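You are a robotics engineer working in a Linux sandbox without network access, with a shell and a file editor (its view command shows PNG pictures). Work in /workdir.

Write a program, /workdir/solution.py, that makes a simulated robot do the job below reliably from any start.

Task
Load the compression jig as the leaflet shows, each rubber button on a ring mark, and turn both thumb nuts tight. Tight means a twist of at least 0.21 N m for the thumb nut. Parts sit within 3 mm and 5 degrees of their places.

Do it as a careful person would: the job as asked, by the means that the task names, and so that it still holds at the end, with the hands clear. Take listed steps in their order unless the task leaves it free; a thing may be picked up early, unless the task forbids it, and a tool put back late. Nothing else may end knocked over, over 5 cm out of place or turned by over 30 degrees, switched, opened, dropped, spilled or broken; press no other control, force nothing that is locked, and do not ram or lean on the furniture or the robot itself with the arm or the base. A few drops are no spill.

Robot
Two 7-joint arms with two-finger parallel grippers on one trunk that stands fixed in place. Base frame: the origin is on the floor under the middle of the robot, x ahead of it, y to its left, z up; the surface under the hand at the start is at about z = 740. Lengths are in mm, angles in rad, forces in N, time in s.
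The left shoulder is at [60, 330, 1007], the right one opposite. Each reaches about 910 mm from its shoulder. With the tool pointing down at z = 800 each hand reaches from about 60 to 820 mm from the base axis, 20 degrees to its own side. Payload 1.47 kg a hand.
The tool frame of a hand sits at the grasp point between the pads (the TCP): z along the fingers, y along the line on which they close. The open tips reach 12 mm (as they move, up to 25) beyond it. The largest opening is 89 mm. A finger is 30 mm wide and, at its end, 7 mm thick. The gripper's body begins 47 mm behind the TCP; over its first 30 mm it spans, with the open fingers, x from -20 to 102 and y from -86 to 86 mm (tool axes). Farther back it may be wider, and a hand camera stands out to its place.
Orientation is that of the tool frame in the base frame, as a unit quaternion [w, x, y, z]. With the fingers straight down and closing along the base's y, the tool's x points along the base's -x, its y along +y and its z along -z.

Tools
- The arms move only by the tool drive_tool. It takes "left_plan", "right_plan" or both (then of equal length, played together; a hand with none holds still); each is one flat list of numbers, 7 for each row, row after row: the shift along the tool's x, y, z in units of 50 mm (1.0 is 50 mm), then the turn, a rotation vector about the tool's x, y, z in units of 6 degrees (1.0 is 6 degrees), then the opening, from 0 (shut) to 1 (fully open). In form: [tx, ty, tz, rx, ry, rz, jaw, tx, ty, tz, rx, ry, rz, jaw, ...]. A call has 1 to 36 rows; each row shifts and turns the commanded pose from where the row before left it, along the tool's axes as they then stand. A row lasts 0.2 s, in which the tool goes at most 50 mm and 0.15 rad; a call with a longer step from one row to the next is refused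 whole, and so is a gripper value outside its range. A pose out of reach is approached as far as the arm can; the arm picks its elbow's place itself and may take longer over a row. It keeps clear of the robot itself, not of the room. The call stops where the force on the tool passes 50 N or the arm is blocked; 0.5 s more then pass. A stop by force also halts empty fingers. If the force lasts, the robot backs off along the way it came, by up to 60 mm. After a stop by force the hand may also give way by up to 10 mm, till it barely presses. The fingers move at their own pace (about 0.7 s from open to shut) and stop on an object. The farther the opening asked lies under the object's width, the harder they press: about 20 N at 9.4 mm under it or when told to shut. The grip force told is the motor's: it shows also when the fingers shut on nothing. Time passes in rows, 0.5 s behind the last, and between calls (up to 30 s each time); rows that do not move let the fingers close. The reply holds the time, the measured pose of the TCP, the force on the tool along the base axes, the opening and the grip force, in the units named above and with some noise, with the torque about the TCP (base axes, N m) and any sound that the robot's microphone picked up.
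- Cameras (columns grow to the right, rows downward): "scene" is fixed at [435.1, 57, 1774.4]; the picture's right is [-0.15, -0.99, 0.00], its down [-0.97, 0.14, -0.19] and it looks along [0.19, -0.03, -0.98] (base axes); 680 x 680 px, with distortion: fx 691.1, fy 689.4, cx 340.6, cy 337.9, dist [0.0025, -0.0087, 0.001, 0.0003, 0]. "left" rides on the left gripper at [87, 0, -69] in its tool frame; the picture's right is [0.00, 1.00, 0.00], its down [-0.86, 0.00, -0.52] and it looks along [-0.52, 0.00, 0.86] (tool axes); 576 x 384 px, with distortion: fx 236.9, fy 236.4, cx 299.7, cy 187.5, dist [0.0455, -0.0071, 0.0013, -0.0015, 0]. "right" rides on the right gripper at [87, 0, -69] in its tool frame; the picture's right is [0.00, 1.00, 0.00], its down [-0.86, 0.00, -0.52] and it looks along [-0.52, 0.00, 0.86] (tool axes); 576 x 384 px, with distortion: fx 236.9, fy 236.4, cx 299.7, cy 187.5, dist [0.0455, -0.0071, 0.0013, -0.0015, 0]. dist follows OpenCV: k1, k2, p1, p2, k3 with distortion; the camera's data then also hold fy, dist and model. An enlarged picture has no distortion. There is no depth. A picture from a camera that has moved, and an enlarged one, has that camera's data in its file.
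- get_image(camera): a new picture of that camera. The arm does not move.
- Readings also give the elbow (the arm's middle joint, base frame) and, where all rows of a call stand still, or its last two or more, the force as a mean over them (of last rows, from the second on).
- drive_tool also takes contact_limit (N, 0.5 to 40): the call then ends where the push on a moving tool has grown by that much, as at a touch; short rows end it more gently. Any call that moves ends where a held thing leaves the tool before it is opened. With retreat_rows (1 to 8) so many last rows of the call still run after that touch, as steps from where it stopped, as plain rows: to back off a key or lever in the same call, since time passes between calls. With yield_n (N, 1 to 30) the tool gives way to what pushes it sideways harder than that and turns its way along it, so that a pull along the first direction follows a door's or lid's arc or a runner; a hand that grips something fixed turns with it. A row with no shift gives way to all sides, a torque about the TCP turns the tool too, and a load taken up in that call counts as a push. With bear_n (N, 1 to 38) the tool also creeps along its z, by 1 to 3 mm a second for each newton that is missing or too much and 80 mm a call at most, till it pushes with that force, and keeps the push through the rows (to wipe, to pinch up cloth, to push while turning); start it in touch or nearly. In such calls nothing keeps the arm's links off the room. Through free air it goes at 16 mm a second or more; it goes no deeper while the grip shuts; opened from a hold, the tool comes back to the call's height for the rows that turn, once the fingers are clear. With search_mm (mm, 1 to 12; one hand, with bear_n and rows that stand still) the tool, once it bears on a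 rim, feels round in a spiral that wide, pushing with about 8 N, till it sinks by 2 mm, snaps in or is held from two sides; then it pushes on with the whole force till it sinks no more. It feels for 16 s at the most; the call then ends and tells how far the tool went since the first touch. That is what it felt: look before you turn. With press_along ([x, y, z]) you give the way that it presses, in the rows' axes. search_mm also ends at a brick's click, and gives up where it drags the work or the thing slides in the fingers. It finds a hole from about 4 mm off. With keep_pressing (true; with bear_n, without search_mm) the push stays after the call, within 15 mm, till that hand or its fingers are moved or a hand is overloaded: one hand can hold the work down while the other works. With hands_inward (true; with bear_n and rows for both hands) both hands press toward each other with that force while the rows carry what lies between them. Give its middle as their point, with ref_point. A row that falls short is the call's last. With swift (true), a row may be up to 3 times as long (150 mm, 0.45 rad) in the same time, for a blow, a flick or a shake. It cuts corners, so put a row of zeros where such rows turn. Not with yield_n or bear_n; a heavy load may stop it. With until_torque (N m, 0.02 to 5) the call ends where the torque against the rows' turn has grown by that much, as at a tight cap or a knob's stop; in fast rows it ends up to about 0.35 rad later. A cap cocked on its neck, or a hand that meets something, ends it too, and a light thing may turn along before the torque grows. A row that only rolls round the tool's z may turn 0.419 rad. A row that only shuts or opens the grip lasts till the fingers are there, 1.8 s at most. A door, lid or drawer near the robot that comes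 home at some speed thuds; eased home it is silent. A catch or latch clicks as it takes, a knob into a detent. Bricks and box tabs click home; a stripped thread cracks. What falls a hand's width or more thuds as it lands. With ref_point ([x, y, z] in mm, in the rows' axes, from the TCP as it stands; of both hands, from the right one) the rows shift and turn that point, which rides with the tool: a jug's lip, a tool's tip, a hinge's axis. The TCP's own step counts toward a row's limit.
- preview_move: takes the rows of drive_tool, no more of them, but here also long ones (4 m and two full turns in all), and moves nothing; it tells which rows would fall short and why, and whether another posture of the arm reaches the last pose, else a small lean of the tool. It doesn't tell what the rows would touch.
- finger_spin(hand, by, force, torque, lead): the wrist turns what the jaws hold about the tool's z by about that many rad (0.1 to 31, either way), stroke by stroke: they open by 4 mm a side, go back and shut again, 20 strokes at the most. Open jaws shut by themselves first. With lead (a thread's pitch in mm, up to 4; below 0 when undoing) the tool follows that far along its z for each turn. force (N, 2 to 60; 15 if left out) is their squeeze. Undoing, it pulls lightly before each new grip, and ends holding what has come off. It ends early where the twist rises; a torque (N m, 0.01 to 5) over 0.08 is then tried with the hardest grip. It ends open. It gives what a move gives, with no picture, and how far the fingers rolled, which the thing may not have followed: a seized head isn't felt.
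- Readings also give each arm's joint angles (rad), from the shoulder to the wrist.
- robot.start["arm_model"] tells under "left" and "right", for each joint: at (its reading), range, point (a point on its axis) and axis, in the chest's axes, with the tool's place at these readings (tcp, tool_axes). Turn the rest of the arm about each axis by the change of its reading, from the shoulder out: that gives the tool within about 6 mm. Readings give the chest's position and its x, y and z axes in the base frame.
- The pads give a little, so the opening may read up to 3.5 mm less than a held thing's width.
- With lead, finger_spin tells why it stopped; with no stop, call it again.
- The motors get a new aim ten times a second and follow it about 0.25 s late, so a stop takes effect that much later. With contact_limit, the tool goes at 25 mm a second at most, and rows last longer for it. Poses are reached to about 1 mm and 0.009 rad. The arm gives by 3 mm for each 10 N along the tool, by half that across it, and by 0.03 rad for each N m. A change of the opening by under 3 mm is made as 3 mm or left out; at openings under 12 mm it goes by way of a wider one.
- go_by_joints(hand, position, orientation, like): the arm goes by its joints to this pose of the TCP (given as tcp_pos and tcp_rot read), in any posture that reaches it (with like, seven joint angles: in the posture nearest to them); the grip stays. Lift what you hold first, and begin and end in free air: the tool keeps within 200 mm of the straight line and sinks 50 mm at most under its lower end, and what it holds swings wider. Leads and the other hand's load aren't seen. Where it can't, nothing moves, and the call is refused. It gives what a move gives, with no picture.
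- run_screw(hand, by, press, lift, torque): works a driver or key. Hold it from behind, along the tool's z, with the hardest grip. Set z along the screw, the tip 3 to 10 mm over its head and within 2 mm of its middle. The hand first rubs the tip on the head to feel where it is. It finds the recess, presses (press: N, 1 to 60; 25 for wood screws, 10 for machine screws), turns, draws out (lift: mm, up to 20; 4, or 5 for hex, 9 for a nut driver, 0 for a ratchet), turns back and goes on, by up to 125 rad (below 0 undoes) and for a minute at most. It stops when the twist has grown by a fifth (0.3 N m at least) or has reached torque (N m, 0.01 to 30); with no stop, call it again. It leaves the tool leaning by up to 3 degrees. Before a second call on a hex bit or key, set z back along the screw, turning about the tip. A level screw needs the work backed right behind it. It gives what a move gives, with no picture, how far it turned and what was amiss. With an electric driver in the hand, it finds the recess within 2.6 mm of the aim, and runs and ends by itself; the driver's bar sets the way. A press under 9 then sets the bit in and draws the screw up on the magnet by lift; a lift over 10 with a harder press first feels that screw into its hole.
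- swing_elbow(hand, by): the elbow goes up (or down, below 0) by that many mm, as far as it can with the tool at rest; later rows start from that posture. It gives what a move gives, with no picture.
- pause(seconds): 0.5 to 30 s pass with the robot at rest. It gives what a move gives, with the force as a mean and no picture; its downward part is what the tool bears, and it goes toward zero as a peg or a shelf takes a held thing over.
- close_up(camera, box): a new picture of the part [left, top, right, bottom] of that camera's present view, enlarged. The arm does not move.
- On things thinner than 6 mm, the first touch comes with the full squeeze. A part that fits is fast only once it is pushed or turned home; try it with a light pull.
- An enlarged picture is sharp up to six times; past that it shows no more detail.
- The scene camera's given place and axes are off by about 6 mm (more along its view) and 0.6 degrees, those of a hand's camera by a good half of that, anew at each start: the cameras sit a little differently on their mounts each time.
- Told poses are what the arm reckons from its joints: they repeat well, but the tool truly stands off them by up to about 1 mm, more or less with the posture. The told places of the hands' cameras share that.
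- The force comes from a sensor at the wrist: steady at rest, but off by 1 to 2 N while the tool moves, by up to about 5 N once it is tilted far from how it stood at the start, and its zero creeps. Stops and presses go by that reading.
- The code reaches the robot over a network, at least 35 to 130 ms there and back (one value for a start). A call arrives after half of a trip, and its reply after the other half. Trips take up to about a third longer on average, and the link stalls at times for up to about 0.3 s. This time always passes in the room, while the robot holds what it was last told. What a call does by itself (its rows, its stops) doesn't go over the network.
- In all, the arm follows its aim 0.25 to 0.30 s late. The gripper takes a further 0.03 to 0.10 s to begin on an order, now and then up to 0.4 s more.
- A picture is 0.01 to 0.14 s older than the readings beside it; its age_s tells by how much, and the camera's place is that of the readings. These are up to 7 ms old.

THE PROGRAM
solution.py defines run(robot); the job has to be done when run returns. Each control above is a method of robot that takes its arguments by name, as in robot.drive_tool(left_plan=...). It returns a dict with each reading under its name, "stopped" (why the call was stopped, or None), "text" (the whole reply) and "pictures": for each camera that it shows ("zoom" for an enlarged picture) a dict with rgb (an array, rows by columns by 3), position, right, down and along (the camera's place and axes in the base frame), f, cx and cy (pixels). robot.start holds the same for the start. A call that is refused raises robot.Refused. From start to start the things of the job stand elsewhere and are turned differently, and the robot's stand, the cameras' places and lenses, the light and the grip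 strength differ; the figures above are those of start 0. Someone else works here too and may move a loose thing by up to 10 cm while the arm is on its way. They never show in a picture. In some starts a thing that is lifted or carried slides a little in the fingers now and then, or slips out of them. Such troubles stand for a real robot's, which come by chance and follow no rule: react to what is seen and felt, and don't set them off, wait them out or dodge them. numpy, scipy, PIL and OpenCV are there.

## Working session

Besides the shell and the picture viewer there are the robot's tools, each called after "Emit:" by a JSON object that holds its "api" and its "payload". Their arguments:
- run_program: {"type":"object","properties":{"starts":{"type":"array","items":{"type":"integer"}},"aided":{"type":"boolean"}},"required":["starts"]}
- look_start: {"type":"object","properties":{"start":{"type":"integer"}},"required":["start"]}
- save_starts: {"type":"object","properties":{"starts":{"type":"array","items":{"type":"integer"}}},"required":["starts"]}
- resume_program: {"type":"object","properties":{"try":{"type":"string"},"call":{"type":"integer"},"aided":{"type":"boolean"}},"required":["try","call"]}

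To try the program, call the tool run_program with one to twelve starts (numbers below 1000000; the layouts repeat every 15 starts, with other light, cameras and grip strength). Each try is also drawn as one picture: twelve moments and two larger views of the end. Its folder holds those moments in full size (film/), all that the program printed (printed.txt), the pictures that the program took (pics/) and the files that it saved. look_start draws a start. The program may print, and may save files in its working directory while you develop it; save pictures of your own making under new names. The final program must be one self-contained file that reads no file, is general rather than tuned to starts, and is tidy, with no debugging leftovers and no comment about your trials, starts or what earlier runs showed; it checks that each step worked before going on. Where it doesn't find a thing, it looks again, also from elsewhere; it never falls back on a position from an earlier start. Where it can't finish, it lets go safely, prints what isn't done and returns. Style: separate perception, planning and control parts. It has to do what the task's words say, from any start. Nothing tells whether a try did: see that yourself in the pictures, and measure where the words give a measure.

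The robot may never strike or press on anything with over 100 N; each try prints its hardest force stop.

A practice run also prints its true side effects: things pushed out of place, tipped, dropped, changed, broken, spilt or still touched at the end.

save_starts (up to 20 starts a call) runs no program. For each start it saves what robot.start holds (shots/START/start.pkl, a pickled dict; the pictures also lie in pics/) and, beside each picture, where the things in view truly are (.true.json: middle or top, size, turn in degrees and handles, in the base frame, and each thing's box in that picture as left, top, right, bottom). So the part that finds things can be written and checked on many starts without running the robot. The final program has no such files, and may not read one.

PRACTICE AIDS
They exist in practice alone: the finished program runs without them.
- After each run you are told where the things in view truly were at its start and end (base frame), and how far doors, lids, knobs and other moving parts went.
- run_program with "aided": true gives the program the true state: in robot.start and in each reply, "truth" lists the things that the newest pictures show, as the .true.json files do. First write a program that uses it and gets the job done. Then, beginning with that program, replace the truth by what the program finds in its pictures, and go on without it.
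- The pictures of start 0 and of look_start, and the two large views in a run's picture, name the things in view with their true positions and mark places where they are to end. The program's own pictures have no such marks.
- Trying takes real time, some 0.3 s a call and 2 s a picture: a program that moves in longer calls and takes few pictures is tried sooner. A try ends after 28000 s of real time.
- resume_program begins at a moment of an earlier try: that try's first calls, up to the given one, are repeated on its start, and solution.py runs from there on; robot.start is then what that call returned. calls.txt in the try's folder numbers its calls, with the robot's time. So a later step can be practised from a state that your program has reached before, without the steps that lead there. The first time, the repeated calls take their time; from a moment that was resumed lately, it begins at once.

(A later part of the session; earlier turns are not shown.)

```bash
cd /workdir; cat > solution.py <<'EOF'
import numpy as np
from PIL import Image
def run(robot):
    boxes={'l1':[215,45,400,185],'l2':[390,45,575,185],'l3':[225,160,400,245],'l4':[380,160,555,245],'base':[255,230,425,350],'plates':[65,230,235,410],'nuts':[340,330,460,450]}
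    for k,b in boxes.items():
        r=robot.close_up(camera='scene',box=b)
        p=r['pictures']['zoom']
        print(k,{a:(v if a!='rgb' else v.shape) for a,v in p.items()})
        Image.fromarray(p['rgb']).save(k+'.png')
    print(r['text'])
    print([m for m in dir(robot) if not m.startswith('_')])
EOF
```

```text
(no output)
```

Emit:
{"api": "run_program", "payload": {"starts": [4], "aided": true}}

```text
start 4: the program ran to its end; ended at 2 s after 7 calls; force stops 0; side effects: none; picture: runs/002_start4/film.png
truly, at the start (base frame, mm): jig base middle [758.0, -15.0, 785.0], turned -90.0 degrees; rubber button middle [592.0, -194.0, 746.0], turned -93.0 degrees; rubber button middle [665.0, -241.0, 746.0], turned -90.0 degrees; rubber button middle [794.0, -347.0, 746.0], turned -121.0 degrees; spacer ring middle [674.0, 47.0, 745.0], turned -84.0 degrees; spacer ring middle [592.0, 64.0, 745.0], turned -87.0 degrees; steel plate middle [600.0, 223.0, 758.0], turned -82.0 degrees; rubber button middle [641.0, -188.0, 746.0], turned -103.0 degrees; rubber button middle [563.0, -269.0, 746.0], turned -125.0 degrees; rubber button middle [769.0, -184.0, 746.0], turned -80.0 degrees; spacer ring middle [540.0, 13.0, 745.0], turned -80.0 degrees; spacer ring middle [635.0, -1.0, 745.0], turned -88.0 degrees; steel plate middle [679.0, 233.0, 758.0], turned -82.0 degrees; rubber button middle [717.0, -368.0, 746.0], turned -109.0 degrees; rubber button middle [700.0, -170.0, 746.0], turned -97.0 degrees; rubber button middle [769.0, -257.0, 746.0], turned -108.0 degrees
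truly, at the end (base frame, mm): jig base middle [758.0, -15.0, 785.0], turned -90.0 degrees; rubber button middle [592.0, -194.0, 746.0], turned -93.0 degrees; rubber button middle [665.0, -241.0, 746.0], turned -90.0 degrees; rubber button middle [794.0, -347.0, 746.0], turned -121.0 degrees; spacer ring middle [674.0, 47.0, 745.0], turned -84.0 degrees; spacer ring middle [592.0, 64.0, 745.0], turned -87.0 degrees; steel plate middle [600.0, 223.0, 758.0], turned -82.0 degrees; rubber button middle [641.0, -188.0, 746.0], turned -103.0 degrees; rubber button middle [563.0, -269.0, 746.0], turned -125.0 degrees; rubber button middle [769.0, -184.0, 746.0], turned -80.0 degrees; spacer ring middle [540.0, 13.0, 745.0], turned -80.0 degrees; spacer ring middle [635.0, -1.0, 745.0], turned -88.0 degrees; steel plate middle [679.0, 233.0, 758.0], turned -82.0 degrees; rubber button middle [717.0, -368.0, 746.0], turned -109.0 degrees; rubber button middle [700.0, -170.0, 746.0], turned -97.0 degrees; rubber button middle [769.0, -257.0, 746.0], turned -108.0 degrees
l1 {'position': array([ 397.3,  -60.9, 1791.2]), 'right': array([ 0.1239, -0.9923,  0.    ]), 'down': array([-0.9559, -0.1194, -0.2682]), 'along': array([ 0.2661,  0.0332, -0.9634]), 'f': 2905.6, 'cx': 461.8, 'cy': 1161.3, 'age_s': 0.029, 'rgb': (680, 680, 3)}
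l2 {'position': array([ 397.3,  -60.9, 1791.2]), 'right': array([ 0.1239, -0.9923,  0.    ]), 'down': array([-0.9559, -0.1194, -0.2682]), 'along': array([ 0.2661,  0.0332, -0.9634]), 'f': 2906.9, 'cx': -181.6, 'cy': 1161.7, 'age_s': 0.049, 'rgb': (680, 680, 3)}
l3 {'position': array([ 397.3,  -60.9, 1791.2]), 'right': array([ 0.1239, -0.9923,  0.    ]), 'down': array([-0.9559, -0.1194, -0.2682]), 'along': array([ 0.2661,  0.0332, -0.9634]), 'f': 3072.6, 'cx': 449.3, 'cy': 867.4, 'age_s': 0.055, 'rgb': (680, 680, 3)}
l4 {'position': array([ 397.3,  -60.9, 1791.2]), 'right': array([ 0.1239, -0.9923,  0.    ]), 'down': array([-0.9559, -0.1194, -0.2682]), 'along': array([ 0.2661,  0.0332, -0.9634]), 'f': 3074.0, 'cx': -153.3, 'cy': 867.6, 'age_s': 0.047, 'rgb': (680, 680, 3)}
base {'position': array([ 397.3,  -60.9, 1791.2]), 'right': array([ 0.1239, -0.9923,  0.    ]), 'down': array([-0.9559, -0.1194, -0.2682]), 'along': array([ 0.2661,  0.0332, -0.9634]), 'f': 3163.5, 'cx': 342.5, 'cy': 532.0, 'age_s': 0.053, 'rgb': (680, 680, 3)}
plates {'position': array([ 397.3,  -60.9, 1791.2]), 'right': array([ 0.1239, -0.9923,  0.    ]), 'down': array([-0.9559, -0.1194, -0.2682]), 'along': array([ 0.2661,  0.0332, -0.9634]), 'f': 2978.8, 'cx': 1057.9, 'cy': 407.7, 'age_s': 0.056, 'rgb': (680, 680, 3)}
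nuts {'position': array([ 397.3,  -60.9, 1791.2]), 'right': array([ 0.1239, -0.9923,  0.    ]), 'down': array([-0.9559, -0.1194, -0.2682]), 'along': array([ 0.2661,  0.0332, -0.9634]), 'f': 4471.2, 'cx': 4.0, 'cy': 44.8, 'age_s': 0.035, 'rgb': (680, 680, 3)}
5.65 times; it has an f, cx and cy of its own
['Refused', 'start']
```

```bash
cd /workdir; ls -R runs/002_start4; cat runs/002_start4/calls.txt; cat > mont.py <<'EOF'
import sys
from PIL import Image
out=sys.argv[1]; cols=int(sys.argv[2]); fs=sys.argv[3:]
ims=[Image.open(f).convert('RGB') for f in fs]
w=max(i.width for i in ims);h=max(i.height for i in ims)
rows=(len(ims)+cols-1)//cols
M=Image.new('RGB',(w*cols,h*rows))
for j,im in enumerate(ims): M.paste(im,((j%cols)*w,(j//cols)*h))
if M.width>1500:
    s=1500/M.width; M=M.resize((1500,int(M.height*s)),Image.LANCZOS)
M.save(out)
EOF
R=runs/002_start4; python3 mont.py pics/a.png 2 $R/l1.png $R/l2.png $R/l3.png $R/l4.png; python3 mont.py pics/b.png 2 $R/base.png $R/plates.png $R/nuts.png
```

```text
runs/002_start4:
base.png
calls.txt
film
film.png
l1.png
l2.png
l3.png
l4.png
nuts.png
pics
plates.png
printed.txt
solution.py

runs/002_start4/film:
00_0s.png
01_0s.png
02_0s.png
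03_0s.png
04_0s.png
05_0s.png
06_2s.png
07_2s.png
08_2s.png
09_2s.png
10_2s.png
11_2s.png

runs/002_start4/pics:
000_left.json
000_left.png
000_right.json
000_right.png
000_scene.json
000_scene.png
001_zoom.json
001_zoom.png
002_zoom.json
002_zoom.png
003_zoom.json
003_zoom.png
004_zoom.json
004_zoom.png
005_zoom.json
005_zoom.png
006_zoom.json
006_zoom.png
007_zoom.json
007_zoom.png
1 0.1 s close_up
2 0.4 s close_up
3 0.7 s close_up
4 1.1 s close_up
5 1.5 s close_up
6 1.9 s close_up
7 2.3 s close_up
```

View /workdir/pics/a.png

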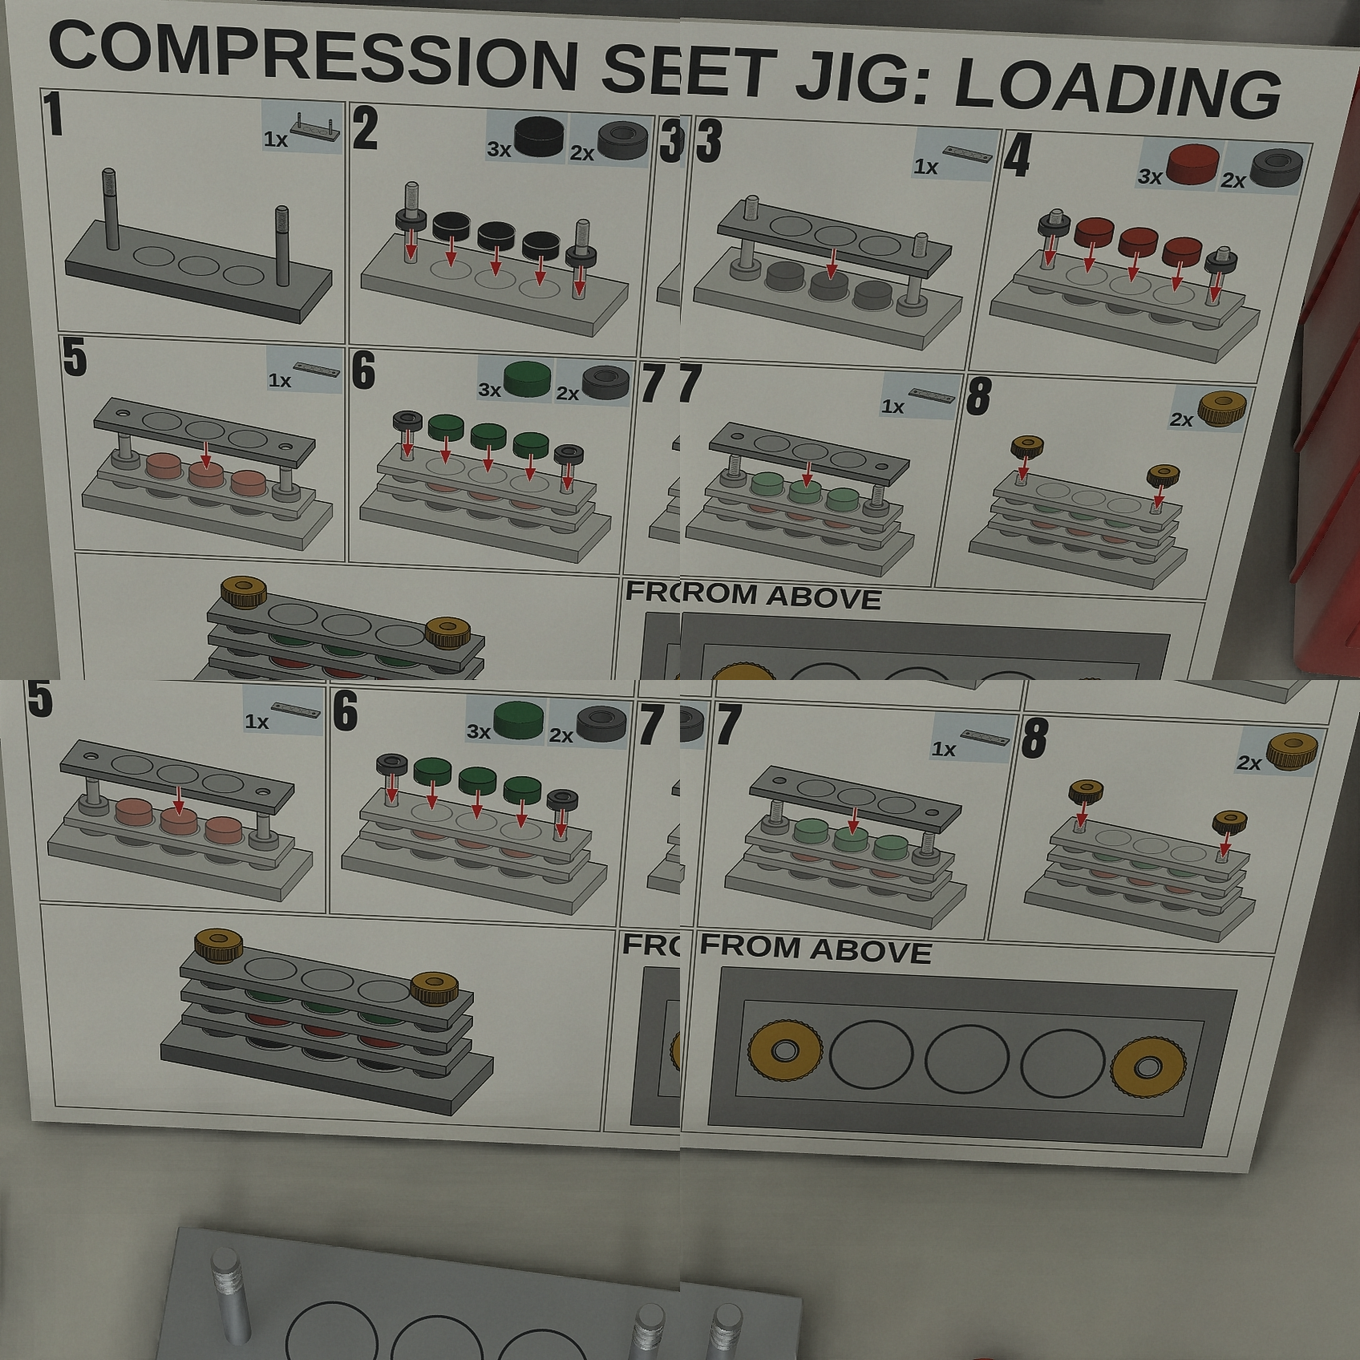

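View /workdir/pics/b.png

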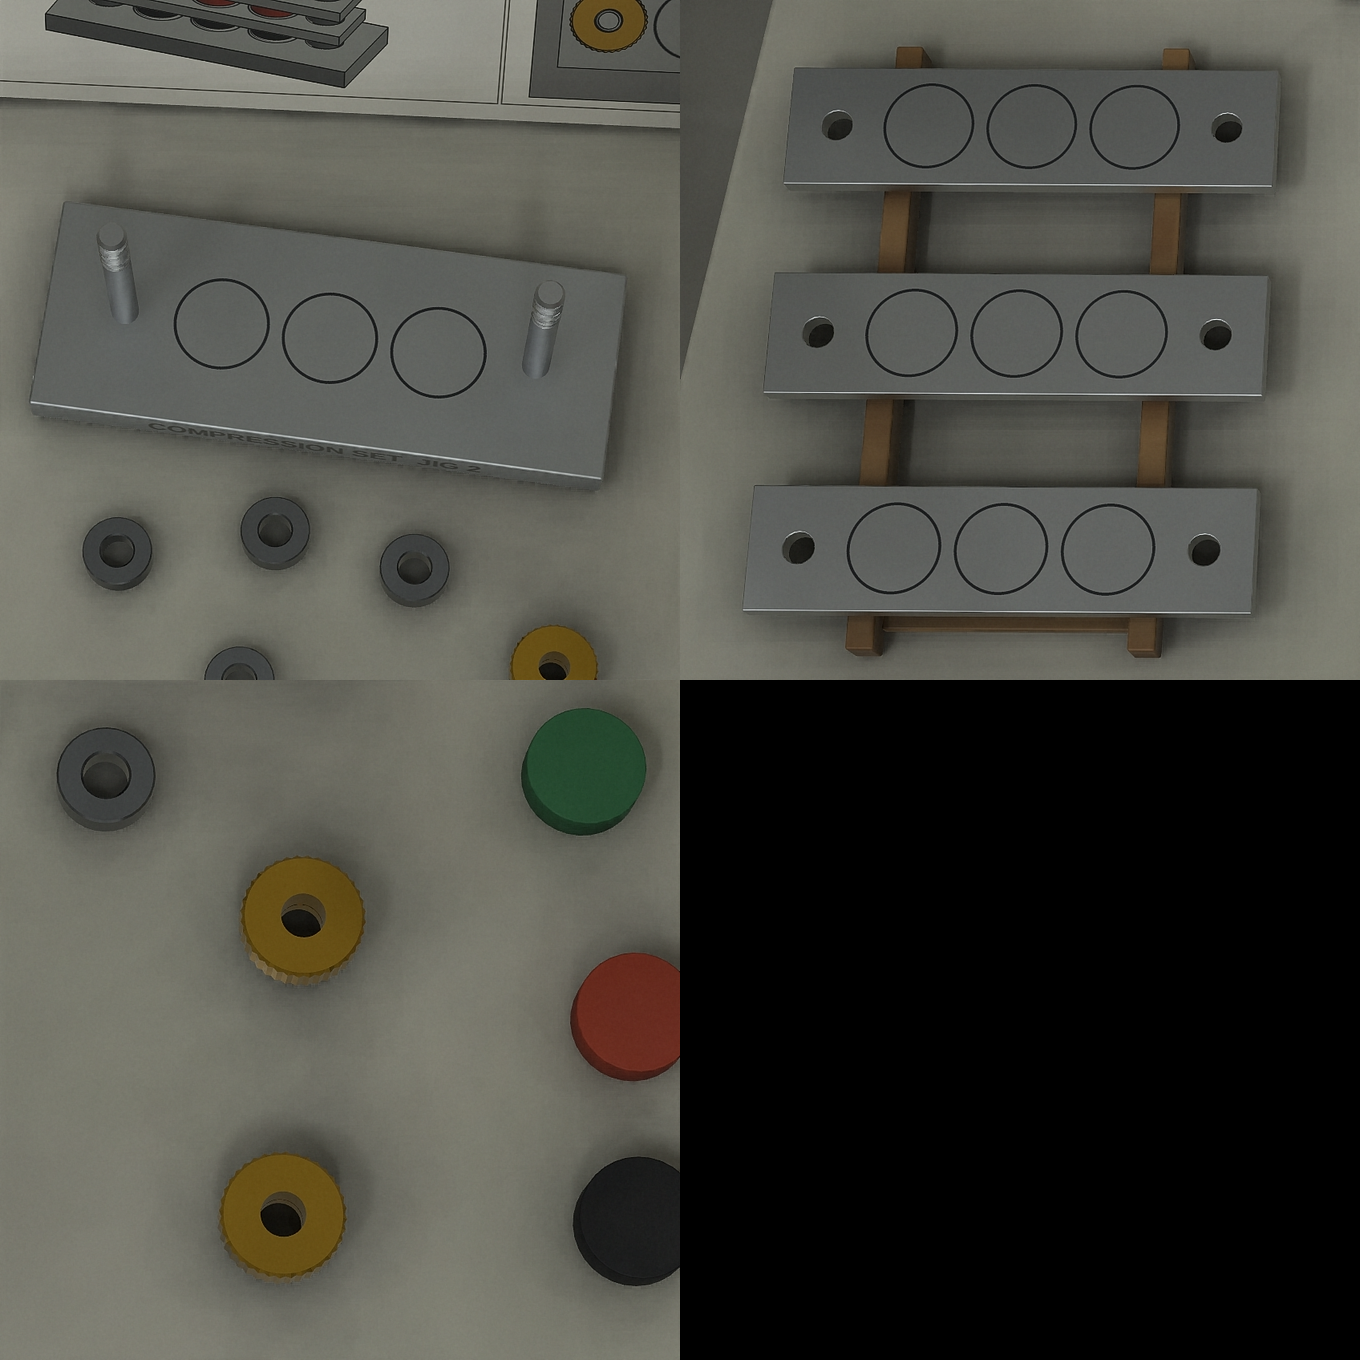

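```bash
cd /workdir; cat > solution.py <<'EOF'
import numpy as np, time
from PIL import Image
from scipy.spatial.transform import Rotation as Rot
def pose(r,h):
    q=r[h+'_tcp_rot']; return np.array(r[h+'_tcp_pos']), Rot.from_quat([q[1],q[2],q[3],q[0]]).as_matrix()
def down(yaw):
    return Rot.from_euler('z',yaw,degrees=True).as_matrix()@np.diag([-1.,1,-1])
def rows(p,R,p1,R1,jaw,step=45,astep=0.14,n=None):
    rv=Rot.from_matrix(R.T@R1).as_rotvec()
    n=n or max(1,int(np.ceil(max(np.linalg.norm(p1-p)/step,np.linalg.norm(rv)/astep))))
    out=[];Rc=R
    for i in range(n):
        out+=list(Rc.T@(p1-p)/n/50)+list(np.degrees(rv/n)/6)+[jaw]
        Rc=Rc@Rot.from_rotvec(rv/n).as_matrix()
    return [float(x) for x in out]
def run(robot):
    r=robot.start
    for h,t in [('right',(758,-15,800)),('right',(758,-87,860)),('right',(758,57,860)),('left',(758,57,860)),('left',(758,-15,800)),('right',(878,-248,765))]:
        p,R=pose(r,h)
        o=robot.preview_move(**{h+'_plan':rows(p,R,np.array(t,float),down(0),1,n=4)})
        print(h,t,o)
    p,R=pose(r,'right')
    t=time.time()
    r=robot.drive_tool(right_plan=rows(p,R,np.array([740,-87,900.]),down(0),1))
    print(time.time()-t)
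    print(r['text'],r.keys(),r['pictures'].keys())
    p,R=pose(r,'right')
    r=robot.drive_tool(right_plan=rows(p,R,np.array([758,-15,880.]),down(0),1))
    print(r['text'])
    robot.get_image(camera='scene')
    robot.get_image(camera='right')
EOF
```

```text
(no output)
```

Emit:
{"api": "run_program", "payload": {"starts": [4]}}

```text
start 4: the program ran to its end; ended at 4 s after 10 calls; force stops 0; side effects: none; picture: runs/003_start4/film.png
truly, at the start (base frame, mm): jig base middle [758.0, -15.0, 785.0], turned -90.0 degrees; rubber button middle [592.0, -194.0, 746.0], turned -93.0 degrees; rubber button middle [665.0, -241.0, 746.0], turned -90.0 degrees; rubber button middle [794.0, -347.0, 746.0], turned -121.0 degrees; spacer ring middle [674.0, 47.0, 745.0], turned -84.0 degrees; spacer ring middle [592.0, 64.0, 745.0], turned -87.0 degrees; steel plate middle [600.0, 223.0, 758.0], turned -82.0 degrees; rubber button middle [641.0, -188.0, 746.0], turned -103.0 degrees; rubber button middle [563.0, -269.0, 746.0], turned -125.0 degrees; rubber button middle [769.0, -184.0, 746.0], turned -80.0 degrees; spacer ring middle [540.0, 13.0, 745.0], turned -80.0 degrees; spacer ring middle [635.0, -1.0, 745.0], turned -88.0 degrees; steel plate middle [679.0, 233.0, 758.0], turned -82.0 degrees; rubber button middle [717.0, -368.0, 746.0], turned -109.0 degrees; rubber button middle [700.0, -170.0, 746.0], turned -97.0 degrees; rubber button middle [769.0, -257.0, 746.0], turned -108.0 degrees
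truly, at the end (base frame, mm): jig base middle [758.0, -15.0, 785.0], turned -90.0 degrees; rubber button middle [592.0, -194.0, 746.0], turned -93.0 degrees; rubber button middle [665.0, -241.0, 746.0], turned -90.0 degrees; rubber button middle [794.0, -347.0, 746.0], turned -121.0 degrees; spacer ring middle [674.0, 47.0, 745.0], turned -84.0 degrees; spacer ring middle [592.0, 64.0, 745.0], turned -87.0 degrees; steel plate middle [600.0, 223.0, 758.0], turned -82.0 degrees; rubber button middle [641.0, -188.0, 746.0], turned -103.0 degrees; rubber button middle [563.0, -269.0, 746.0], turned -125.0 degrees; rubber button middle [769.0, -184.0, 746.0], turned -80.0 degrees; spacer ring middle [540.0, 13.0, 745.0], turned -80.0 degrees; spacer ring middle [635.0, -1.0, 745.0], turned -88.0 degrees; steel plate middle [679.0, 233.0, 758.0], turned -82.0 degrees; rubber button middle [717.0, -368.0, 746.0], turned -109.0 degrees; rubber button middle [700.0, -170.0, 746.0], turned -97.0 degrees; rubber button middle [769.0, -257.0, 746.0], turned -108.0 degrees
ould fall short': 'row 4 (row 4: joint 7 at its end (1 is at the shoulder); short by 127.0 mm and 0.0 rad; no clear posture reaches the last pose from here)', 'pictures': {}}
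1.6829125881195068
time: 3.1
left_tcp_pos: [363.2, 146.0, 1106.9]
left_tcp_rot: [0.0, 0.001, 1.0, 0.0]
left_force: [0.4, 0.5, -0.1]
left_wrist_torque: [-0.08, 0.06, 0.0]
left_gripper_width: 88.8
left_finger_force: 0.0
left_joint angles: [1.054, -0.449, -0.384, 2.033, -0.164, 1.529, -2.429]
left_elbow: [35.8, 412.1, 1292.1]
right_tcp_pos: [726.7, -92.2, 907.4]
right_tcp_rot: [0.001, -0.001, 1.0, 0.0]
right_force: [-0.3, -0.1, 0.4]
right_wrist_torque: [0.01, -0.05, 0.0]
right_gripper_width: 88.8
right_finger_force: 0.0
right_joint angles: [0.45, 1.204, -0.602, 0.375, 0.559, 1.62, -2.902]
right_elbow: [332.8, -231.0, 1071.2]
right hand out of reach, approached as far as the arm can: row 9 (row 9: the arm is stretched; short by 16.0 mm and 0.0 rad)
right joints allow a turn about the tool's z of: [5.934, -0.175]
chest position: [0.1, 0.2, 1006.9]
chest axes: [[1.0, 0.0, 0.0], [0.0, 1.0, 0.0], [0.0, 0.0, 1.0]] dict_keys(['stopped', 'text', 'time', 'left_tcp_pos', 'left_tcp_rot', 'left_force', 'left_wrist_torque', 'left_gripper_width', 'left_finger_force', 'left_joint angles', 'left_elbow', 'right_tcp_pos', 'right_tcp_rot', 'right_force', 'right_wrist_torque', 'right_gripper_width', 'right_finger_force', 'right_joint angles', 'right_elbow', 'right hand out of reach, approached as far as the arm can', "right joints allow a turn about the tool's z of", 'chest position', 'chest axes', 'pictures']) dict_keys([])
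time: 3.9
left_tcp_pos: [363.1, 146.2, 1107.0]
left_tcp_rot: [0.0, 0.0, 1.0, 0.0]
left_force: [0.5, 0.5, -0.1]
left_wrist_torque: [-0.07, 0.08, 0.01]
left_gripper_width: 88.8
left_finger_force: 0.2
left_joint angles: [1.054, -0.449, -0.384, 2.033, -0.164, 1.529, -2.429]
left_elbow: [35.8, 412.1, 1292.1]
right_tcp_pos: [725.8, -90.5, 906.5]
right_tcp_rot: [0.0, -0.001, 1.0, 0.001]
right_force: [0.2, -0.1, 0.1]
right_wrist_torque: [0.01, 0.03, 0.0]
right_gripper_width: 88.8
right_finger_force: 0.1
right_joint angles: [0.454, 1.203, -0.597, 0.384, 0.553, 1.616, -2.901]
right_elbow: [333.2, -230.1, 1072.2]
right hand out of reach, approached as far as the arm can: row 1 (row 1: the arm is stretched; short by 43.0 mm and 0.0 rad)
right joints allow a turn about the tool's z of: [5.934, -0.175]
chest position: [0.1, 0.2, 1006.9]
chest axes: [[1.0, 0.0, 0.0], [0.0, 1.0, 0.0], [0.0, 0.0, 1.0]]
```

```bash
cd /workdir; head -c 3500 runs/003_start4/printed.txt; ls runs/003_start4/pics
```

```text
right (758, -15, 800) {'stopped': None, 'text': 'right hand would fall short: row 4 (row 4: the arm is stretched; short by 57.0 mm and 0.0 rad; no clear posture reaches the last pose from here; it does with the tool turned by [0.367, -0.367, 0.0] rad about the base axes)', 'right hand would fall short': 'row 4 (row 4: the arm is stretched; short by 57.0 mm and 0.0 rad; no clear posture reaches the last pose from here; it does with the tool turned by [0.367, -0.367, 0.0] rad about the base axes)', 'pictures': {}}
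right (758, -87, 860) {'stopped': None, 'text': 'right hand would fall short: row 4 (row 4: the arm is stretched; short by 29.0 mm and 0.0 rad; no clear posture reaches the last pose from here; it does with the tool turned by [0.367, -0.367, 0.0] rad about the base axes)', 'right hand would fall short': 'row 4 (row 4: the arm is stretched; short by 29.0 mm and 0.0 rad; no clear posture reaches the last pose from here; it does with the tool turned by [0.367, -0.367, 0.0] rad about the base axes)', 'pictures': {}}
right (758, 57, 860) {'stopped': None, 'text': 'right hand would fall short: row 4 (row 4: the arm is stretched; short by 103.0 mm and 0.0 rad; no clear posture reaches the last pose from here)', 'right hand would fall short': 'row 4 (row 4: the arm is stretched; short by 103.0 mm and 0.0 rad; no clear posture reaches the last pose from here)', 'pictures': {}}
left (758, 57, 860) {'stopped': None, 'text': 'left hand would fall short: row 4 (row 4: the arm is stretched; short by 43.0 mm and 0.0 rad; no clear posture reaches the last pose from here; it does with the tool turned by [0.0, -0.524, 0.0] rad about the base axes)', 'left hand would fall short': 'row 4 (row 4: the arm is stretched; short by 43.0 mm and 0.0 rad; no clear posture reaches the last pose from here; it does with the tool turned by [0.0, -0.524, 0.0] rad about the base axes)', 'pictures': {}}
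left (758, -15, 800) {'stopped': None, 'text': 'left hand would fall short: row 4 (row 4: the arm is stretched; short by 73.0 mm and 0.0 rad; no clear posture reaches the last pose from here; it does with the tool turned by [0.0, -0.524, 0.0] rad about the base axes)', 'left hand would fall short': 'row 4 (row 4: the arm is stretched; short by 73.0 mm and 0.0 rad; no clear posture reaches the last pose from here; it does with the tool turned by [0.0, -0.524, 0.0] rad about the base axes)', 'pictures': {}}
right (878, -248, 765) {'stopped': None, 'text': 'right hand would fall short: row 4 (row 4: joint 7 at its end (1 is at the shoulder); short by 127.0 mm and 0.0 rad; no clear posture reaches the last pose from here)', 'right hand would fall short': 'row 4 (row 4: joint 7 at its end (1 is at the shoulder); short by 127.0 mm and 0.0 rad; no clear posture reaches the last pose from here)', 'pictures': {}}
1.6829125881195068
time: 3.1
left_tcp_pos: [363.2, 146.0, 1106.9]
left_tcp_rot: [0.0, 0.001, 1.0, 0.0]
left_force: [0.4, 0.5, -0.1]
left_wrist_torque: [-0.08, 0.06, 0.0]
left_gripper_width: 88.8
left_finger_force: 0.0
left_joint angles: [1.054, -0.449, -0.384, 2.033, -0.164, 1.529, -2.429]
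left_elbow: [35.8, 412.1, 1292.1]
right_tcp_pos: [726.7, -92.2, 907.4]
right_tcp_rot: [0.001, -0.001, 1.0, 0.0]
right_force: [-0.3, -0.1, 0.4]
right_wrist_torque: [0.01, -0.05, 0.0]
right_gripper_width: 88.8
right_finger_force: 0.0
right_joint angles: [0.45, 1.204, -0.602, 0.375, 0.559, 1.62, -2.902]
right_elbow: [332.8, -231.0, 1071.2]
right hand out of reach, approached as far 000_left.json
000_left.png
000_right.json
000_right.png
000_scene.json
000_scene.png
009_scene.json
009_scene.png
010_right.json
010_right.png
```

View /workdir/runs/003_start4/film.png

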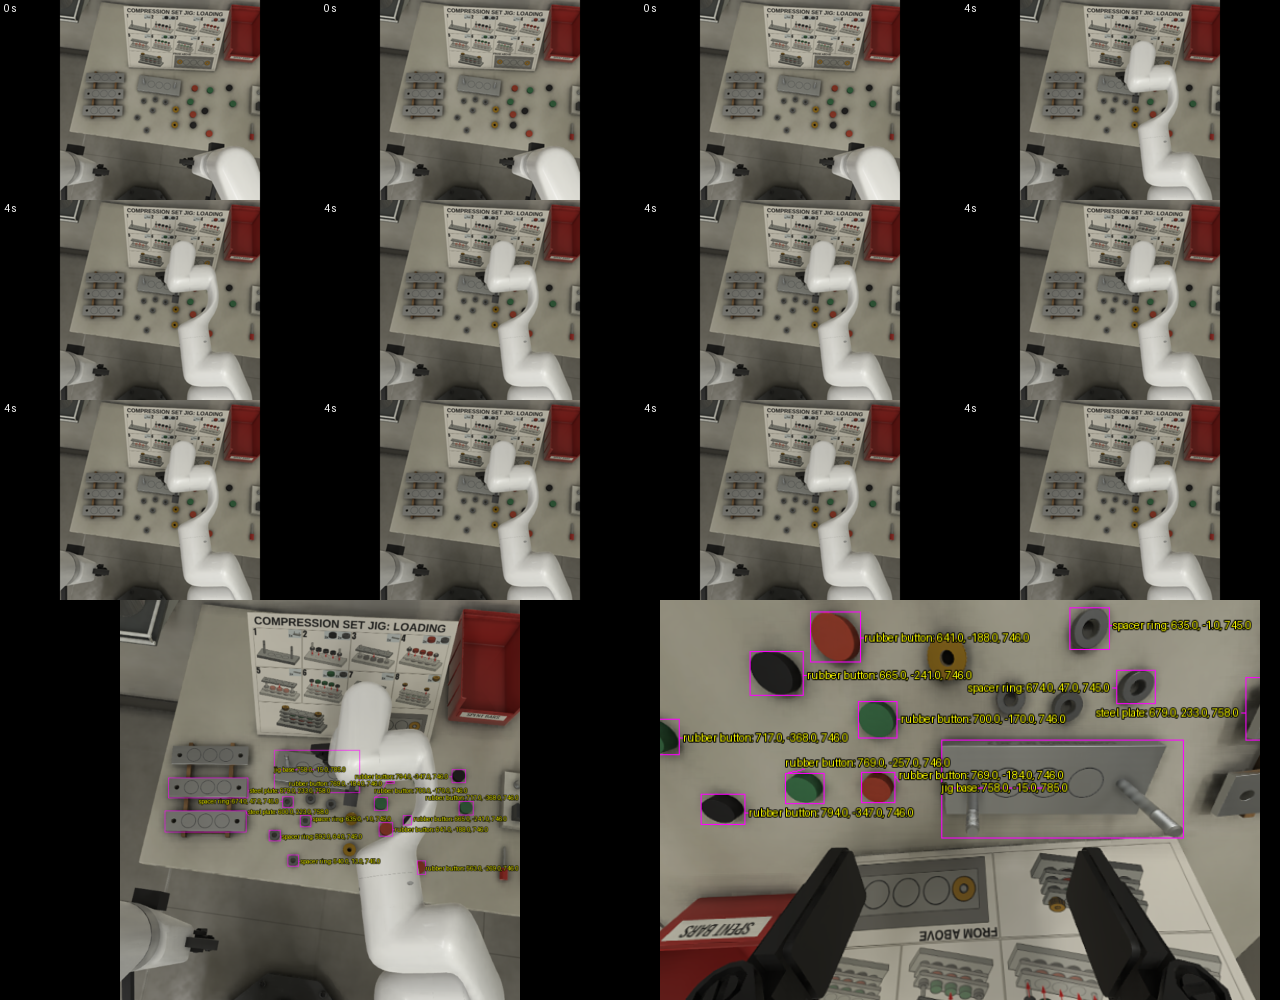

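```bash
cd /workdir; mkdir -p dev; cat > dev/lib.py <<'EOF'
import numpy as np, time, pickle
from PIL import Image
from scipy.spatial.transform import Rotation as Rot
np.set_printoptions(precision=2,suppress=True,linewidth=160)
def pose(r,h):
    q=r[h+'_tcp_rot']; return np.array(r[h+'_tcp_pos']), Rot.from_quat([q[1],q[2],q[3],q[0]]).as_matrix()
def rz(a): return Rot.from_euler('z',a,degrees=True).as_matrix()
def ry(a): return Rot.from_euler('y',a,degrees=True).as_matrix()
def rx(a): return Rot.from_euler('x',a,degrees=True).as_matrix()
def down(yaw,tilt=0,roll=0):
    return rz(yaw)@ry(-tilt)@np.diag([-1.,1,-1])@rz(roll)
def rows(p,R,p1,R1,jaw,step=45,astep=0.14,n=None):
    rv=Rot.from_matrix(R.T@R1).as_rotvec()
    n=n or max(1,int(np.ceil(max(np.linalg.norm(p1-p)/step,np.linalg.norm(rv)/astep))))
    out=[];Rc=R
    for i in range(n):
        out+=list(Rc.T@(p1-p)/n/50)+list(np.degrees(rv/n)/6)+[jaw]
        Rc=Rc@Rot.from_rotvec(rv/n).as_matrix()
    return [float(x) for x in out]
class Bot:
    def __init__(s,robot):
        s.robot=robot; s.r=robot.start; s.jaw={'left':1.,'right':1.}; s.log=[]
    def pose(s,h): return pose(s.r,h)
    def show(s,h,tag=''):
        r=s.r;p,R=s.pose(h)
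        extra={k:v for k,v in r.items() if k not in('text','pictures','truth','arm_model','time','stopped') and not k.startswith(('left_','right_','chest')) and 'joints allow' not in k}
        print(tag,h,'t',r['time'],p,'z',R[:,2].round(3),'F',r[h+'_force'],'T',r[h+'_wrist_torque'],'w',r[h+'_gripper_width'],r[h+'_finger_force'],r['stopped'] or '',extra or '')
    def go(s,h,p1=None,R1=None,jaw=None,step=45,astep=0.14,hold=0,quiet=False,n=None,**kw):
        p,R=s.pose(h)
        p1=p if p1 is None else np.array(p1,float); R1=R if R1 is None else R1
        if jaw is not None: s.jaw[h]=jaw
        pl=rows(p,R,p1,R1,s.jaw[h],step,astep,n)+[0,0,0,0,0,0,s.jaw[h]]*hold
        for i in range(0,len(pl),36*7):
            s.r=s.robot.drive_tool(**{h+'_plan':pl[i:i+36*7]},**kw)
            if s.r['stopped']: break
        if not quiet: s.show(h,'go %s'%p1)
        return s.r
    def grip(s,h,mm):
        s.jaw[h]=max(0,min(1,mm/89)); s.r=s.robot.drive_tool(**{h+'_plan':[0,0,0,0,0,0,s.jaw[h]]}); s.show(h,'grip %s'%mm)
    def pic(s,cam,box=None,tag=''):
        r=s.robot.close_up(camera=cam,box=[float(b) for b in box]) if box else s.robot.get_image(camera=cam)
        p=r['pictures']['zoom' if box else cam]
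        s.log.append(dict(tag=tag,cam=cam,pic=p,state={k:v for k,v in s.r.items() if k not in('pictures',)}))
        return p
    def save(s): pickle.dump(s.log,open('log.pkl','wb'))
EOF
cat > dev/e1.py <<'EOF'
def run(robot):
    b=Bot(robot); h='right'
    b.go(h,[560,-390,860],down(0))
    for w in [89,60,46,30,24,10]:
        b.go(h,[560,-390,775],down(0),jaw=w/89,hold=3,quiet=True)
        b.go(h,[560,-390,745],contact_limit=3,step=1)
        b.r=robot.pause(seconds=0.6); b.show(h,'rest')
    b.go(h,[560,-390,900],down(0),jaw=30/89)
    b.go(h,[520,-100,950],down(0),jaw=30/89)
    # look at the right hand with the left camera
    b.go('left',[470,200,900],down(-90,45))
    b.pic('left',tag='side'); b.pic('left',[200,110,400,270],tag='side')
    b.go(h,[520,-100,950],down(90),jaw=30/89)
    b.pic('left',tag='front'); b.pic('left',[200,110,400,270],tag='front')
    b.pic('right')
    b.go('left',[450,250,1000],down(0))
    # stud test
    b.go(h,[700,-100,900],down(20,20),jaw=40/89)
    b.pic('right')
    R=down(20,20)
    b.go(h,np.array([758,-87,815])-R[:,2]*60,R)
    b.pic('right')
    b.go(h,np.array([758,-87,812])-R[:,2]*12,R,contact_limit=5)
    b.pic('right')
    b.grip(h,0)
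    p,_=b.pose(h)
    b.go(h,p+[0,-6,0],contact_limit=12,step=0.5)
    b.r=robot.pause(seconds=0.6); b.show(h,'rest')
    b.go(h,p,step=1)
    b.grip(h,40)
    b.go(h,p-R[:,2]*60)
    b.save()
EOF
cat dev/lib.py dev/e1.py > solution.py
```

```text
(no output)
```

Emit:
{"api": "run_program", "payload": {"starts": [4], "aided": true}}

```text
start 4: the program ran to its end; ended at 68 s after 41 calls; force stops 0; side effects: none; picture: runs/004_start4/film.png
truly, at the start (base frame, mm): jig base middle [758.0, -15.0, 785.0], turned -90.0 degrees; rubber button middle [592.0, -194.0, 746.0], turned -93.0 degrees; rubber button middle [665.0, -241.0, 746.0], turned -90.0 degrees; rubber button middle [794.0, -347.0, 746.0], turned -121.0 degrees; spacer ring middle [674.0, 47.0, 745.0], turned -84.0 degrees; spacer ring middle [592.0, 64.0, 745.0], turned -87.0 degrees; steel plate middle [600.0, 223.0, 758.0], turned -82.0 degrees; rubber button middle [641.0, -188.0, 746.0], turned -103.0 degrees; rubber button middle [563.0, -269.0, 746.0], turned -125.0 degrees; rubber button middle [769.0, -184.0, 746.0], turned -80.0 degrees; spacer ring middle [540.0, 13.0, 745.0], turned -80.0 degrees; spacer ring middle [635.0, -1.0, 745.0], turned -88.0 degrees; steel plate middle [679.0, 233.0, 758.0], turned -82.0 degrees; rubber button middle [717.0, -368.0, 746.0], turned -109.0 degrees; rubber button middle [700.0, -170.0, 746.0], turned -97.0 degrees; rubber button middle [769.0, -257.0, 746.0], turned -108.0 degrees
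truly, at the end (base frame, mm): jig base middle [758.0, -16.0, 785.0], turned -90.0 degrees; rubber button middle [592.0, -194.0, 746.0], turned -93.0 degrees; rubber button middle [665.0, -241.0, 746.0], turned -90.0 degrees; rubber button middle [794.0, -347.0, 746.0], turned -121.0 degrees; spacer ring middle [674.0, 47.0, 745.0], turned -84.0 degrees; spacer ring middle [592.0, 64.0, 745.0], turned -87.0 degrees; steel plate middle [600.0, 223.0, 758.0], turned -82.0 degrees; rubber button middle [641.0, -188.0, 746.0], turned -103.0 degrees; rubber button middle [563.0, -269.0, 746.0], turned -125.0 degrees; rubber button middle [769.0, -184.0, 746.0], turned -80.0 degrees; spacer ring middle [540.0, 13.0, 745.0], turned -80.0 degrees; spacer ring middle [635.0, -1.0, 745.0], turned -88.0 degrees; steel plate middle [679.0, 233.0, 758.0], turned -82.0 degrees; rubber button middle [717.0, -368.0, 746.0], turned -109.0 degrees; rubber button middle [700.0, -170.0, 746.0], turned -97.0 degrees; rubber button middle [769.0, -257.0, 746.0], turned -108.0 degrees
n the tool changed by as much as was asked; the commanded pose now lies on the row's line, as far along as the tool got {'stopped in row 12 (right hand)': "the force on the tool changed by as much as was asked; the commanded pose now lies on the row's line, as far along as the tool got"}
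rest right t 39.6 [ 559.6 -390.6  765.2] z [ 0. -0. -1.] F [0.0, -0.2, 0.4] T [0.03, 0.02, 0.0] w 10.1 0.2  
go [ 560. -390.  900.] right t 40.9 [ 560.8 -390.9  900.2] z [ 0.    0.01 -1.  ] F [0.2, -0.5, -0.1] T [0.06, 0.03, 0.0] w 30.0 0.0  
go [ 520. -100.  950.] right t 42.9 [ 520.8 -100.1  948.9] z [-0.01  0.   -1.  ] F [0.4, -0.1, -0.2] T [0.01, 0.04, 0.0] w 30.0 0.1  
go [470. 200. 900.] left t 46.4 [439.1 184.6 961.2] z [ 0.14 -0.53 -0.83] F [0.2, 0.4, -0.3] T [-0.05, 0.02, -0.02] w 88.8 0.2  {'left hand out of reach, approached as far as the arm can': 'row 10 (row 10: joint 2, 7 at its end (1 is at the shoulder); short by 15.0 mm and 0.105 rad)'}
go [ 520. -100.  950.] right t 49.1 [ 521.3 -100.1  949.4] z [-0.    0.01 -1.  ] F [0.0, 0.0, -0.2] T [0.0, 0.01, 0.0] w 30.0 0.1  {'right hand out of reach, approached as far as the arm can': 'row 10 (row 10: joint 7 at its end (1 is at the shoulder); short by 0.0 mm and 0.122 rad)'}
go [ 450.  250. 1000.] left t 52.5 [450.3 249.9 999.5] z [-0. -0. -1.] F [0.3, 0.3, 0.0] T [-0.05, 0.03, 0.0] w 88.8 0.0  
go [ 700. -100.  900.] right t 54.6 [699.6 -99.2 900. ] z [ 0.32  0.12 -0.94] F [0.1, 0.4, 0.1] T [-0.04, 0.03, -0.01] w 39.9 0.0  
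go [738.72 -94.02 871.38] right t 55.6 [739.  -94.  871.6] z [ 0.33  0.11 -0.94] F [0.2, 0.2, 0.3] T [-0.02, 0.05, 0.0] w 39.9 0.1  
go [754.14 -88.4  823.28] right t 58.4 [754.5 -88.8 823. ] z [ 0.33  0.12 -0.94] F [0.4, 0.1, 0.0] T [-0.01, 0.05, 0.01] w 39.9 0.1  
grip 0 right t 59.7 [754.3 -88.5 822.9] z [ 0.32  0.12 -0.94] F [-0.3, 0.3, 0.0] T [0.0, 0.07, 0.01] w 9.7 27.8  
go [754.3 -94.5 822.9] right t 62.7 [753.3 -89.6 822.7] z [ 0.32  0.13 -0.94] F [4.3, 8.7, 0.3] T [0.06, -0.04, 0.01] w 9.7 28.4  
rest right t 63.8 [753.3 -89.6 822.7] z [ 0.32  0.13 -0.94] F [4.3, 8.7, 0.2] T [0.09, -0.04, 0.01] w 9.7 27.9  
go [754.3 -88.5 822.9] right t 64.9 [753.4 -89.5 822.8] z [ 0.32  0.13 -0.94] F [0.3, 6.9, 0.2] T [0.11, -0.01, 0.05] w 9.7 28.2  
grip 40 right t 66.5 [753.4 -89.5 822.8] z [ 0.32  0.13 -0.94] F [0.3, 0.2, 0.2] T [-0.02, 0.06, 0.0] w 40.3 0.0  
go [735.02 -95.52 879.28] right t 67.7 [ 736.6 -100.3  880.2] z [ 0.32  0.12 -0.94] F [0.2, 0.1, 0.1] T [-0.01, 0.04, 0.0] w 40.3 0.0
```

```bash
cd /workdir; R=runs/004_start4; grep -E "^rest" $R/printed.txt | cut -c1-150; ls $R/pics; python3 mont.py pics/a.png 2 $R/pics/0[1-9]*.png
```

```text
rest right t 10.6 [ 559.3 -390.5  752.3] z [ 0.  0. -1.] F [0.2, -0.1, -0.1] T [0.02, 0.02, 0.0] w 88.8 0.0  
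rest right t 16.9 [ 560.1 -390.   761.3] z [ 0.  0. -1.] F [0.2, -0.2, -0.1] T [0.03, 0.03, 0.01] w 60.1 0.0  
rest right t 22.8 [ 560.1 -389.7  763.5] z [ 0. -0. -1.] F [0.0, 0.1, 0.1] T [-0.01, 0.01, 0.01] w 46.0 0.0  
rest right t 28.3 [ 560.4 -389.9  764.9] z [ 0. -0. -1.] F [0.2, 0.0, -0.1] T [0.0, 0.04, 0.01] w 30.0 0.0  
rest right t 34.1 [ 559.3 -389.8  765.2] z [ 0. -0. -1.] F [0.0, 0.1, 0.3] T [-0.01, 0.02, 0.0] w 23.9 0.1  
rest right t 39.6 [ 559.6 -390.6  765.2] z [ 0. -0. -1.] F [0.0, -0.2, 0.4] T [0.03, 0.02, 0.0] w 10.1 0.2  
rest right t 63.8 [753.3 -89.6 822.7] z [ 0.32  0.13 -0.94] F [4.3, 8.7, 0.2] T [0.09, -0.04, 0.01] w 9.7 27.9  
000_left.json
000_left.png
000_right.json
000_right.png
000_scene.json
000_scene.png
030_left.json
030_left.png
031_zoom.json
031_zoom.png
033_left.json
033_left.png
034_zoom.json
034_zoom.png
035_right.json
035_right.png
039_right.json
039_right.png
041_right.json
041_right.png
044_right.json
044_right.png
```

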